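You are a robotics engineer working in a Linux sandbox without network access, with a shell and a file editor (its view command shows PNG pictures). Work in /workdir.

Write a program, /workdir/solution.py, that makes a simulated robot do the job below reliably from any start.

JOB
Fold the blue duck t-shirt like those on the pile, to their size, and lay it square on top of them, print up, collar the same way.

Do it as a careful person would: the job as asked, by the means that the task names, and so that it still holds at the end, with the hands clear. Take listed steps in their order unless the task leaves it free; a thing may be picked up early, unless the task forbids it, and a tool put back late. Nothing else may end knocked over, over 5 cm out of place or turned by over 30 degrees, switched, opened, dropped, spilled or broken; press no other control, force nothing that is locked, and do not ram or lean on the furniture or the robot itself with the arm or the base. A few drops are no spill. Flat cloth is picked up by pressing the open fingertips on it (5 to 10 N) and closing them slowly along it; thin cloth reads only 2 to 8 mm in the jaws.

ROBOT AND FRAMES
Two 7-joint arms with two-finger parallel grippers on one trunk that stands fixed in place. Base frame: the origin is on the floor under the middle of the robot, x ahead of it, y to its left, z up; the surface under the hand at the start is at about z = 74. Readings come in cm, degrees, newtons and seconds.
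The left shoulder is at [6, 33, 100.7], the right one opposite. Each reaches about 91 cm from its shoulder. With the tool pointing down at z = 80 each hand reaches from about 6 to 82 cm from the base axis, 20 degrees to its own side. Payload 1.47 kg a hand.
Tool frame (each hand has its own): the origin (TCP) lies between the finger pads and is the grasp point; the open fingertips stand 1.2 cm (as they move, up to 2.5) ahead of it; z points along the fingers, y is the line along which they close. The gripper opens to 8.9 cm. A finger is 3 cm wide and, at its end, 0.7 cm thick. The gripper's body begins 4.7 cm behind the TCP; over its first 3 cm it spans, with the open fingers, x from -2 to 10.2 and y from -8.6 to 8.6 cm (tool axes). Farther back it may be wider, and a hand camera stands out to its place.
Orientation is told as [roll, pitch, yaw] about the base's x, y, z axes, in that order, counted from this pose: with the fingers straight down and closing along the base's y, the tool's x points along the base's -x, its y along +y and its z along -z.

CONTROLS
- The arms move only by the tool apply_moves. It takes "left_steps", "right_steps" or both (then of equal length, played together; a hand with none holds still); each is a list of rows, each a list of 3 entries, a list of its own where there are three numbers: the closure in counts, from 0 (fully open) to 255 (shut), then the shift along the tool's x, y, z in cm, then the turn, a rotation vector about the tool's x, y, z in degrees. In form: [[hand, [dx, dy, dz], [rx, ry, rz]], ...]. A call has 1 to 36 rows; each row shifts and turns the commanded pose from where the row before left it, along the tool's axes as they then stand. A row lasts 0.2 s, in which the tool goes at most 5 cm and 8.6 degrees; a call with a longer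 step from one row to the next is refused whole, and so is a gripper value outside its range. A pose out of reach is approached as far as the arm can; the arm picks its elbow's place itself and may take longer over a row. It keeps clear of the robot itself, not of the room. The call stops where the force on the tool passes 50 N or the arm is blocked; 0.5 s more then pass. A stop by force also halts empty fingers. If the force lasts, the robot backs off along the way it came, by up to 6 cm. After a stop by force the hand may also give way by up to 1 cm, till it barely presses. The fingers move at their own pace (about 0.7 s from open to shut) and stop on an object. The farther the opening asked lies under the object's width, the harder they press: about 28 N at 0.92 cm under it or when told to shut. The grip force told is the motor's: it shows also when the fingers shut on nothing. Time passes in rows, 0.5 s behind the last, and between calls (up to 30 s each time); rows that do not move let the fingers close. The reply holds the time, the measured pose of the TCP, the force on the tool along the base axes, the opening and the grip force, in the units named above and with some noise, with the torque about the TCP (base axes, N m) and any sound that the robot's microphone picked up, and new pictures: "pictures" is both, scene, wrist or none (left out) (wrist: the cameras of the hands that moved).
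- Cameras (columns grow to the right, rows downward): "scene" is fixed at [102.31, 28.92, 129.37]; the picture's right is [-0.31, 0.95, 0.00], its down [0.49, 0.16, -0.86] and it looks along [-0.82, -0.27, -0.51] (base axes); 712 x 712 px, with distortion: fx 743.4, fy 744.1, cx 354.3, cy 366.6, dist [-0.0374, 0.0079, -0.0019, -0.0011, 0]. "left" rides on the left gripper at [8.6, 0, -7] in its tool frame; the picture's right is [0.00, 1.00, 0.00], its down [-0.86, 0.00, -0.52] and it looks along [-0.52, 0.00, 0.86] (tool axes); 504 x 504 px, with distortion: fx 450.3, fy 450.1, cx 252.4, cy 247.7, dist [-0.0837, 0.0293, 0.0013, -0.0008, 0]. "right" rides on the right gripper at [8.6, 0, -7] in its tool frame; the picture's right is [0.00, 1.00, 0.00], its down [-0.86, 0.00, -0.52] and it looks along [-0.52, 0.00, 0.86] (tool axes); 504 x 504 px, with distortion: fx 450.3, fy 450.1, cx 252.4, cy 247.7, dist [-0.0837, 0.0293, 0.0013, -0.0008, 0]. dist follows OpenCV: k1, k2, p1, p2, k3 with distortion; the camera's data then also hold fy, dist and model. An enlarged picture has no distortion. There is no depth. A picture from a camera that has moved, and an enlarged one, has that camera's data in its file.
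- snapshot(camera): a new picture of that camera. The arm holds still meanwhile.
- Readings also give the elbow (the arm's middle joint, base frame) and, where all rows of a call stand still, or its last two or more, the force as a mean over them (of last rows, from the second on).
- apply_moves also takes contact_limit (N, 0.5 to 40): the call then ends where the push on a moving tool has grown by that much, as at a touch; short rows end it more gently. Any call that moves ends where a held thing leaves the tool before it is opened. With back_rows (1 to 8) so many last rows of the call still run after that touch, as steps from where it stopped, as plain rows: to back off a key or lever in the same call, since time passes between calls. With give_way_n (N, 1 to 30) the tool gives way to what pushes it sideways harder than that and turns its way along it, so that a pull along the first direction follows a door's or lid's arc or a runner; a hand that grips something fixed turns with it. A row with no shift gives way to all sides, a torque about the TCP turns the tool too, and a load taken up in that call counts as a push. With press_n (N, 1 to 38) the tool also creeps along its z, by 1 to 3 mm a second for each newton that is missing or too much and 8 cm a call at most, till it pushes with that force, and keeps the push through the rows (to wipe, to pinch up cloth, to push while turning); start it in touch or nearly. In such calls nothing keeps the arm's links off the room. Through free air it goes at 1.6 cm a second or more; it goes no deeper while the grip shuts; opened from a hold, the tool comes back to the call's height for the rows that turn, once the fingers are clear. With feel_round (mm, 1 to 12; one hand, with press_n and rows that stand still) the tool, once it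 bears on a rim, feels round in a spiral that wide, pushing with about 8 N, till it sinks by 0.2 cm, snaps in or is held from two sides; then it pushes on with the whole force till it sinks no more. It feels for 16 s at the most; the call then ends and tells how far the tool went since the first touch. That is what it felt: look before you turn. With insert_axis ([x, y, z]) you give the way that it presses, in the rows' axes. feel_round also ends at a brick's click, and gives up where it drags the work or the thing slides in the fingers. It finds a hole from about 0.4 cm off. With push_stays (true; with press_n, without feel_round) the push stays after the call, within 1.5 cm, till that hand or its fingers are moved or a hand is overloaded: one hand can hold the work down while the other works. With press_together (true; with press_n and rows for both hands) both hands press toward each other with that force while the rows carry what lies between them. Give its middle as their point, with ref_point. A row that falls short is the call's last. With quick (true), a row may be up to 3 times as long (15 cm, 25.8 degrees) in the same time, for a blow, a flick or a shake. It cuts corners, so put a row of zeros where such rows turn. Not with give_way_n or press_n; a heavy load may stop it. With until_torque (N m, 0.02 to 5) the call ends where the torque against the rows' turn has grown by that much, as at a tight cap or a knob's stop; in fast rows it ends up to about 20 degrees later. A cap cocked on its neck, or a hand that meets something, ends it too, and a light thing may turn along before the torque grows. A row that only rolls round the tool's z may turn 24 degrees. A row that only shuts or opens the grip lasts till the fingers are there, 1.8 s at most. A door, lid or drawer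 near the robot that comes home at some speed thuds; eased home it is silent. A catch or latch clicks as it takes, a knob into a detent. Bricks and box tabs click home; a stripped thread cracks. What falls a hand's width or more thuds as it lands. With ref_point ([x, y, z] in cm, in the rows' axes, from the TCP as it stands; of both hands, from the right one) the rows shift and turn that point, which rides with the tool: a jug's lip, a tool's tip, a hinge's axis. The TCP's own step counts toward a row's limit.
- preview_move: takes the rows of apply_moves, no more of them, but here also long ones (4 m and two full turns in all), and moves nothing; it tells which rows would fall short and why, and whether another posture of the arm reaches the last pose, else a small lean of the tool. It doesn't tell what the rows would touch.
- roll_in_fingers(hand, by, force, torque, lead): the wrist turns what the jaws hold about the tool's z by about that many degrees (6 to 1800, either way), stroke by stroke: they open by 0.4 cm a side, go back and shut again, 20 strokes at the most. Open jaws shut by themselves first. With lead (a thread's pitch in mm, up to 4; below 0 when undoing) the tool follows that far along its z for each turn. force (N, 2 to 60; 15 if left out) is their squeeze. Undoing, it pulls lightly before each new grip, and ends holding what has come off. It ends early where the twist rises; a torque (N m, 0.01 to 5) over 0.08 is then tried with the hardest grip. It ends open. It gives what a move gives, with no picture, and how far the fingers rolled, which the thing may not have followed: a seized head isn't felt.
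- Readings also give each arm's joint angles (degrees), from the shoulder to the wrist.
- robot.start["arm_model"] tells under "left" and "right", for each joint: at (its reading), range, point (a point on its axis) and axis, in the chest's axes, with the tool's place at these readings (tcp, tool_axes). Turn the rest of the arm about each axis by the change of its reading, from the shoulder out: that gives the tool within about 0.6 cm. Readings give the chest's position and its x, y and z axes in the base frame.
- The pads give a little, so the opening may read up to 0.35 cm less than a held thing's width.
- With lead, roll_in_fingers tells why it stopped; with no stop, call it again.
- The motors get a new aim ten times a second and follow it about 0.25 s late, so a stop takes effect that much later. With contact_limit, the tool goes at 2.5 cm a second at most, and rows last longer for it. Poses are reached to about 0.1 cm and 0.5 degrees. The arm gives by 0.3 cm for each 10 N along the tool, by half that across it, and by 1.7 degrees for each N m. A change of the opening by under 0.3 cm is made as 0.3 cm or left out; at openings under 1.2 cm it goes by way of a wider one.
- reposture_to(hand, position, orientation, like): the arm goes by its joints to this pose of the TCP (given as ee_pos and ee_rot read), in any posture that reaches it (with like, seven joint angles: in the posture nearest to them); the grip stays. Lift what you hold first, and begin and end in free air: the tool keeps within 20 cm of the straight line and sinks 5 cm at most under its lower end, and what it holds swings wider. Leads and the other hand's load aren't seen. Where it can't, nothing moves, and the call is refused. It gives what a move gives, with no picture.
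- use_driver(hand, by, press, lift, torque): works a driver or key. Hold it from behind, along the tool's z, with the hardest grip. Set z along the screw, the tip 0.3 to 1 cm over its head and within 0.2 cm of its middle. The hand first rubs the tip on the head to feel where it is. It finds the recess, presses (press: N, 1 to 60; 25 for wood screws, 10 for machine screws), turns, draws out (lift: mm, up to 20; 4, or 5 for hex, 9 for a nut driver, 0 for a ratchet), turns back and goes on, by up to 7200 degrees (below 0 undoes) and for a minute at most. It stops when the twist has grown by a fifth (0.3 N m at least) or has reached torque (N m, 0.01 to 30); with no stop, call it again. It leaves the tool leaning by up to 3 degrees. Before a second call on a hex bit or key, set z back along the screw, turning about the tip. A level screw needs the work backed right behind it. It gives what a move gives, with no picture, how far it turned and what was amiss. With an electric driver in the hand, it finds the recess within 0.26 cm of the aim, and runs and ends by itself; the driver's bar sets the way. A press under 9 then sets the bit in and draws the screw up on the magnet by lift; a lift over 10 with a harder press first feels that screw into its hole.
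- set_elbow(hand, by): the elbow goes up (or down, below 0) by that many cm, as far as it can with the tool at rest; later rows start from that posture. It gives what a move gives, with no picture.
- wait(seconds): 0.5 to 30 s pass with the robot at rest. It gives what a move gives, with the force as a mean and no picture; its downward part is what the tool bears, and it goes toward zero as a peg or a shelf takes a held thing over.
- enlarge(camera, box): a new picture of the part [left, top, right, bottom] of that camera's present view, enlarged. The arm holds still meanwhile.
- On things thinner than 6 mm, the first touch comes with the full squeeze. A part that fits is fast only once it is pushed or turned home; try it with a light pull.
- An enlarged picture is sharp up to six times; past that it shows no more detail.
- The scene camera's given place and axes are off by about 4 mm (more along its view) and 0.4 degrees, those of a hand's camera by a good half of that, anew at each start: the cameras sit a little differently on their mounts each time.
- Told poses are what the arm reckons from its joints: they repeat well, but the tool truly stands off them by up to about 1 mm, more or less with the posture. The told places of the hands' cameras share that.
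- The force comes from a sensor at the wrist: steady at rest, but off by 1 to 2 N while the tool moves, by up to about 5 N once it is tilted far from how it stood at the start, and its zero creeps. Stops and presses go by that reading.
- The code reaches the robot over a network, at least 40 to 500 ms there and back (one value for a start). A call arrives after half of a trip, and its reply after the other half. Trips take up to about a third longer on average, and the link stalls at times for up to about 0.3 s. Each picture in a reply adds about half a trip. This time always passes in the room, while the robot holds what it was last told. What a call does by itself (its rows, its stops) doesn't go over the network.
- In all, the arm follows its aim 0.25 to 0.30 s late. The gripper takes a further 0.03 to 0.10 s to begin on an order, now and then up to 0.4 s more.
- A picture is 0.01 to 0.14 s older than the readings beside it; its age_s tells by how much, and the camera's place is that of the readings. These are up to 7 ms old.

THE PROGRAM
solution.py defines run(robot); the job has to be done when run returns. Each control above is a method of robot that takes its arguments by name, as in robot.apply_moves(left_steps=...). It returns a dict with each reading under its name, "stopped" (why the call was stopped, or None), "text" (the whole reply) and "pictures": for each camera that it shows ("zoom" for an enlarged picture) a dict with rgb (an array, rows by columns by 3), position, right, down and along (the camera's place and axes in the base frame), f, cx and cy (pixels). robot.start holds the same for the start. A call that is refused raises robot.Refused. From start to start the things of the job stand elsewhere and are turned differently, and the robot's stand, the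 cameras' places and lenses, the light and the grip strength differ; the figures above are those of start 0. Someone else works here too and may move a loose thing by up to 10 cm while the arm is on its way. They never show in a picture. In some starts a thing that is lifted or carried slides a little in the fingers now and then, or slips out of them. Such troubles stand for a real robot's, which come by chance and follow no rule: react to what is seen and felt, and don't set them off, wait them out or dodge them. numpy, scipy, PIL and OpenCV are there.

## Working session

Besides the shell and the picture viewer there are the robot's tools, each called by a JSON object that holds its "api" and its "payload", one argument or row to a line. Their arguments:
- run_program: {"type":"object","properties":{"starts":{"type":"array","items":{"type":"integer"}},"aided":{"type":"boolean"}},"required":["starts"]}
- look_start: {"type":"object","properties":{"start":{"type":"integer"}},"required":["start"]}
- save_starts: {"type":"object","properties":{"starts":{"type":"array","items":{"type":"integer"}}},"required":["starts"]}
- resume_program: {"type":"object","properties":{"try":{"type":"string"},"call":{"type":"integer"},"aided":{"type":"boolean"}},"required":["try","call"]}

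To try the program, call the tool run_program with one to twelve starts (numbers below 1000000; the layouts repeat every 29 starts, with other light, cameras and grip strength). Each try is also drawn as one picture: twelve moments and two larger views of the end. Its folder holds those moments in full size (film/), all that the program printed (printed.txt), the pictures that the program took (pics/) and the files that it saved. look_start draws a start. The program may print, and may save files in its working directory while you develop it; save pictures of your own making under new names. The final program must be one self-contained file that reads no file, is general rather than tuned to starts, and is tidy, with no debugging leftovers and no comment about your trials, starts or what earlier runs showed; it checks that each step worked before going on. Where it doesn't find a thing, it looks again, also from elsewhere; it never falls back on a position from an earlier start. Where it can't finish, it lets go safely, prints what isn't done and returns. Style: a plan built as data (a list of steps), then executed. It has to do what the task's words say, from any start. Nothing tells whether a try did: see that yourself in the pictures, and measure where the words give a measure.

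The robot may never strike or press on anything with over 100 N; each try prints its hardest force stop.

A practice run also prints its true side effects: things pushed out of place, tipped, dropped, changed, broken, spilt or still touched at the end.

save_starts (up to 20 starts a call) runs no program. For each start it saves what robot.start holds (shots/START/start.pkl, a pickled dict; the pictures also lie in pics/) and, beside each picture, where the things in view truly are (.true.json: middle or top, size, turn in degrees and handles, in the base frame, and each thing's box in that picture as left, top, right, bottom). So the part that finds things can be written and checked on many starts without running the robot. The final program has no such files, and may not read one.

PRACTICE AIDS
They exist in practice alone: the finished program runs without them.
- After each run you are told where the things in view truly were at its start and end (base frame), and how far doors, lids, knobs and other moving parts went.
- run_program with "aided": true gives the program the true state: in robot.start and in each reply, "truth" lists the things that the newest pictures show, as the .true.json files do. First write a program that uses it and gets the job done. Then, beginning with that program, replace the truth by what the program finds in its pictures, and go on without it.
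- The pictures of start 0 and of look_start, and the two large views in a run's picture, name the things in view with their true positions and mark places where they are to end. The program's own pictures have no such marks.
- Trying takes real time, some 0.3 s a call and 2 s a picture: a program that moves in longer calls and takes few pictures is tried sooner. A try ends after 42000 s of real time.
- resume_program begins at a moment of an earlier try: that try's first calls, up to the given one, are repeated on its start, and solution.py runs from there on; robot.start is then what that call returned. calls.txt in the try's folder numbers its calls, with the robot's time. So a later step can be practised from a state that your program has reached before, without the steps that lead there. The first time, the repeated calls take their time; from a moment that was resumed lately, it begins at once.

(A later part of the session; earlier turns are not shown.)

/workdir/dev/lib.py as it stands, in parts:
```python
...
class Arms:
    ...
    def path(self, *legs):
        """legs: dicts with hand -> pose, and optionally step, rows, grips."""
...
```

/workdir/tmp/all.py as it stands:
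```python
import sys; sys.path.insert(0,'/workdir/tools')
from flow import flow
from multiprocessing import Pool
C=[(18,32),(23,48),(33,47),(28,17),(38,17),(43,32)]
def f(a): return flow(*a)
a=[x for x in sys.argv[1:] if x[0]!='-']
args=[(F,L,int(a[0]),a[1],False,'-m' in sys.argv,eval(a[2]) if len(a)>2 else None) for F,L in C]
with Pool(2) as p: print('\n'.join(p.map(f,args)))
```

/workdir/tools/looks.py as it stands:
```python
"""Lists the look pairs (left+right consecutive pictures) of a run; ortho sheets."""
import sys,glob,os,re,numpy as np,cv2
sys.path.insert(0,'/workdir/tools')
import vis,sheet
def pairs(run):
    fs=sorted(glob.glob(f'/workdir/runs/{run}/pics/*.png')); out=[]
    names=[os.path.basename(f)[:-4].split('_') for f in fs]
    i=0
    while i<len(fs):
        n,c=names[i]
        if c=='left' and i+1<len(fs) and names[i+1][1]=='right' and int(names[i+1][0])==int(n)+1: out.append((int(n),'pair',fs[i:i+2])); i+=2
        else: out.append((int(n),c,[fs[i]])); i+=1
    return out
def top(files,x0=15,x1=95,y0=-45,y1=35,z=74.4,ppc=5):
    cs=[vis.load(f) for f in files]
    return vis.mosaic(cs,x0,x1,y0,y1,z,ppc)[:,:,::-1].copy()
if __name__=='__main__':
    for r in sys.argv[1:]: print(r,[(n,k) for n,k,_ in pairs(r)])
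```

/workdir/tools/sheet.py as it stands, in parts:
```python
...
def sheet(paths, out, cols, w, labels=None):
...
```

```bash
cd /workdir && cp dev_b10/solution.py solution.py && wc -l solution.py && grep -n "# dev\|log(\|import time\|T0\|open(" solution.py; grep -c "^def run" solution.py; ls runs/034_start538/pics | tail -4
python - <<'E'
import sys,glob; sys.path[:0]=['/workdir/tools','/workdir']
import looks,sheet
ims=[looks.top([sorted(glob.glob(f'runs/{r}/pics/*_right.png'))[-1]],24,54,-103.3,-73.3,z=79.8,ppc=15) for r in ('032_start538','034_start538')]
sheet.sheet(ims,'tmp/a.png',2,450,['before','refolded'])
E
```

```text
1442 solution.py
1
309_right.json
309_right.png
313_right.json
313_right.png
```

View /workdir/tmp/a.png

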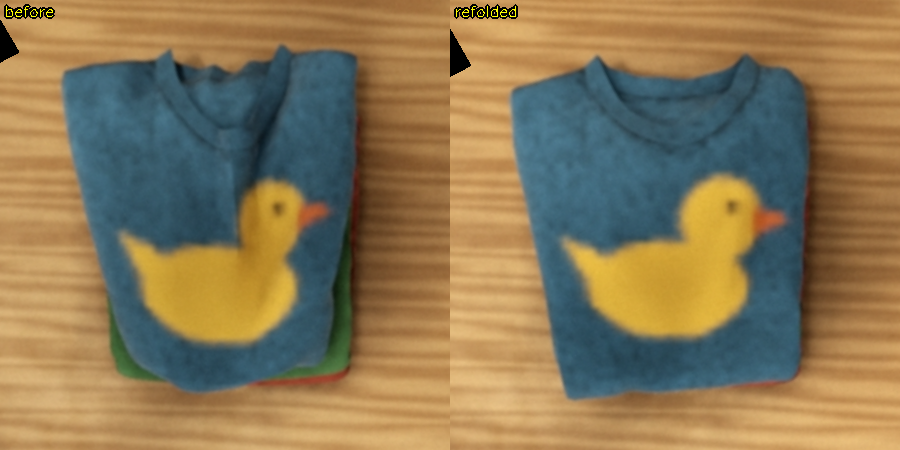

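```bash
cd /workdir && cmp solution.py dev_b10/solution.py && python tmp/all.py 0 down 2>&1 | grep "^==\|WARN\|SETBACK\|Error" | cut -c1-120; awk 'length>100' solution.py | wc -l; diff runs/032_start538/solution.py solution.py | grep -c '^[<>]'; head -c $(stat -c %s solution.py) runs/034_start538/solution.py | cmp - solution.py && echo "resume ran this same code"; tail -14 solution.py
```

```text
== F=18 L=32 v0 down mirror=False steps=9 done=True sim=224 cpu=7
== F=23 L=48 v0 down mirror=False steps=9 done=True sim=224 cpu=10
== F=33 L=47 v0 down mirror=False steps=9 done=True sim=225 cpu=9
== F=28 L=17 v0 down mirror=False steps=9 done=True sim=225 cpu=7
== F=38 L=17 v0 down mirror=False steps=9 done=True sim=227 cpu=7
== F=43 L=32 v0 down mirror=False steps=9 done=True sim=226 cpu=6
0
12
resume ran this same code
def run(robot):
    job = Job(robot)
    index, tries = 0, [step.tries for step in PLAN]
    while index < len(PLAN) and all(tries[index:]):
        tries[index] -= 1
        index = attempt(job, index)
    undone = PLAN[index:]
    # The tray goes back in any case, provided that the shirt is out of its way.
    tidy = [step.action for step in PLAN].index(Job.return_tray)
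    if index < tidy and job.tray_home is not None and job.on_pile(job.place):
        if attempt(job, tidy) > tidy:
            undone.remove(PLAN[tidy])
    if undone:
        print('Not done: ' + '; '.join(step.name for step in undone))
```

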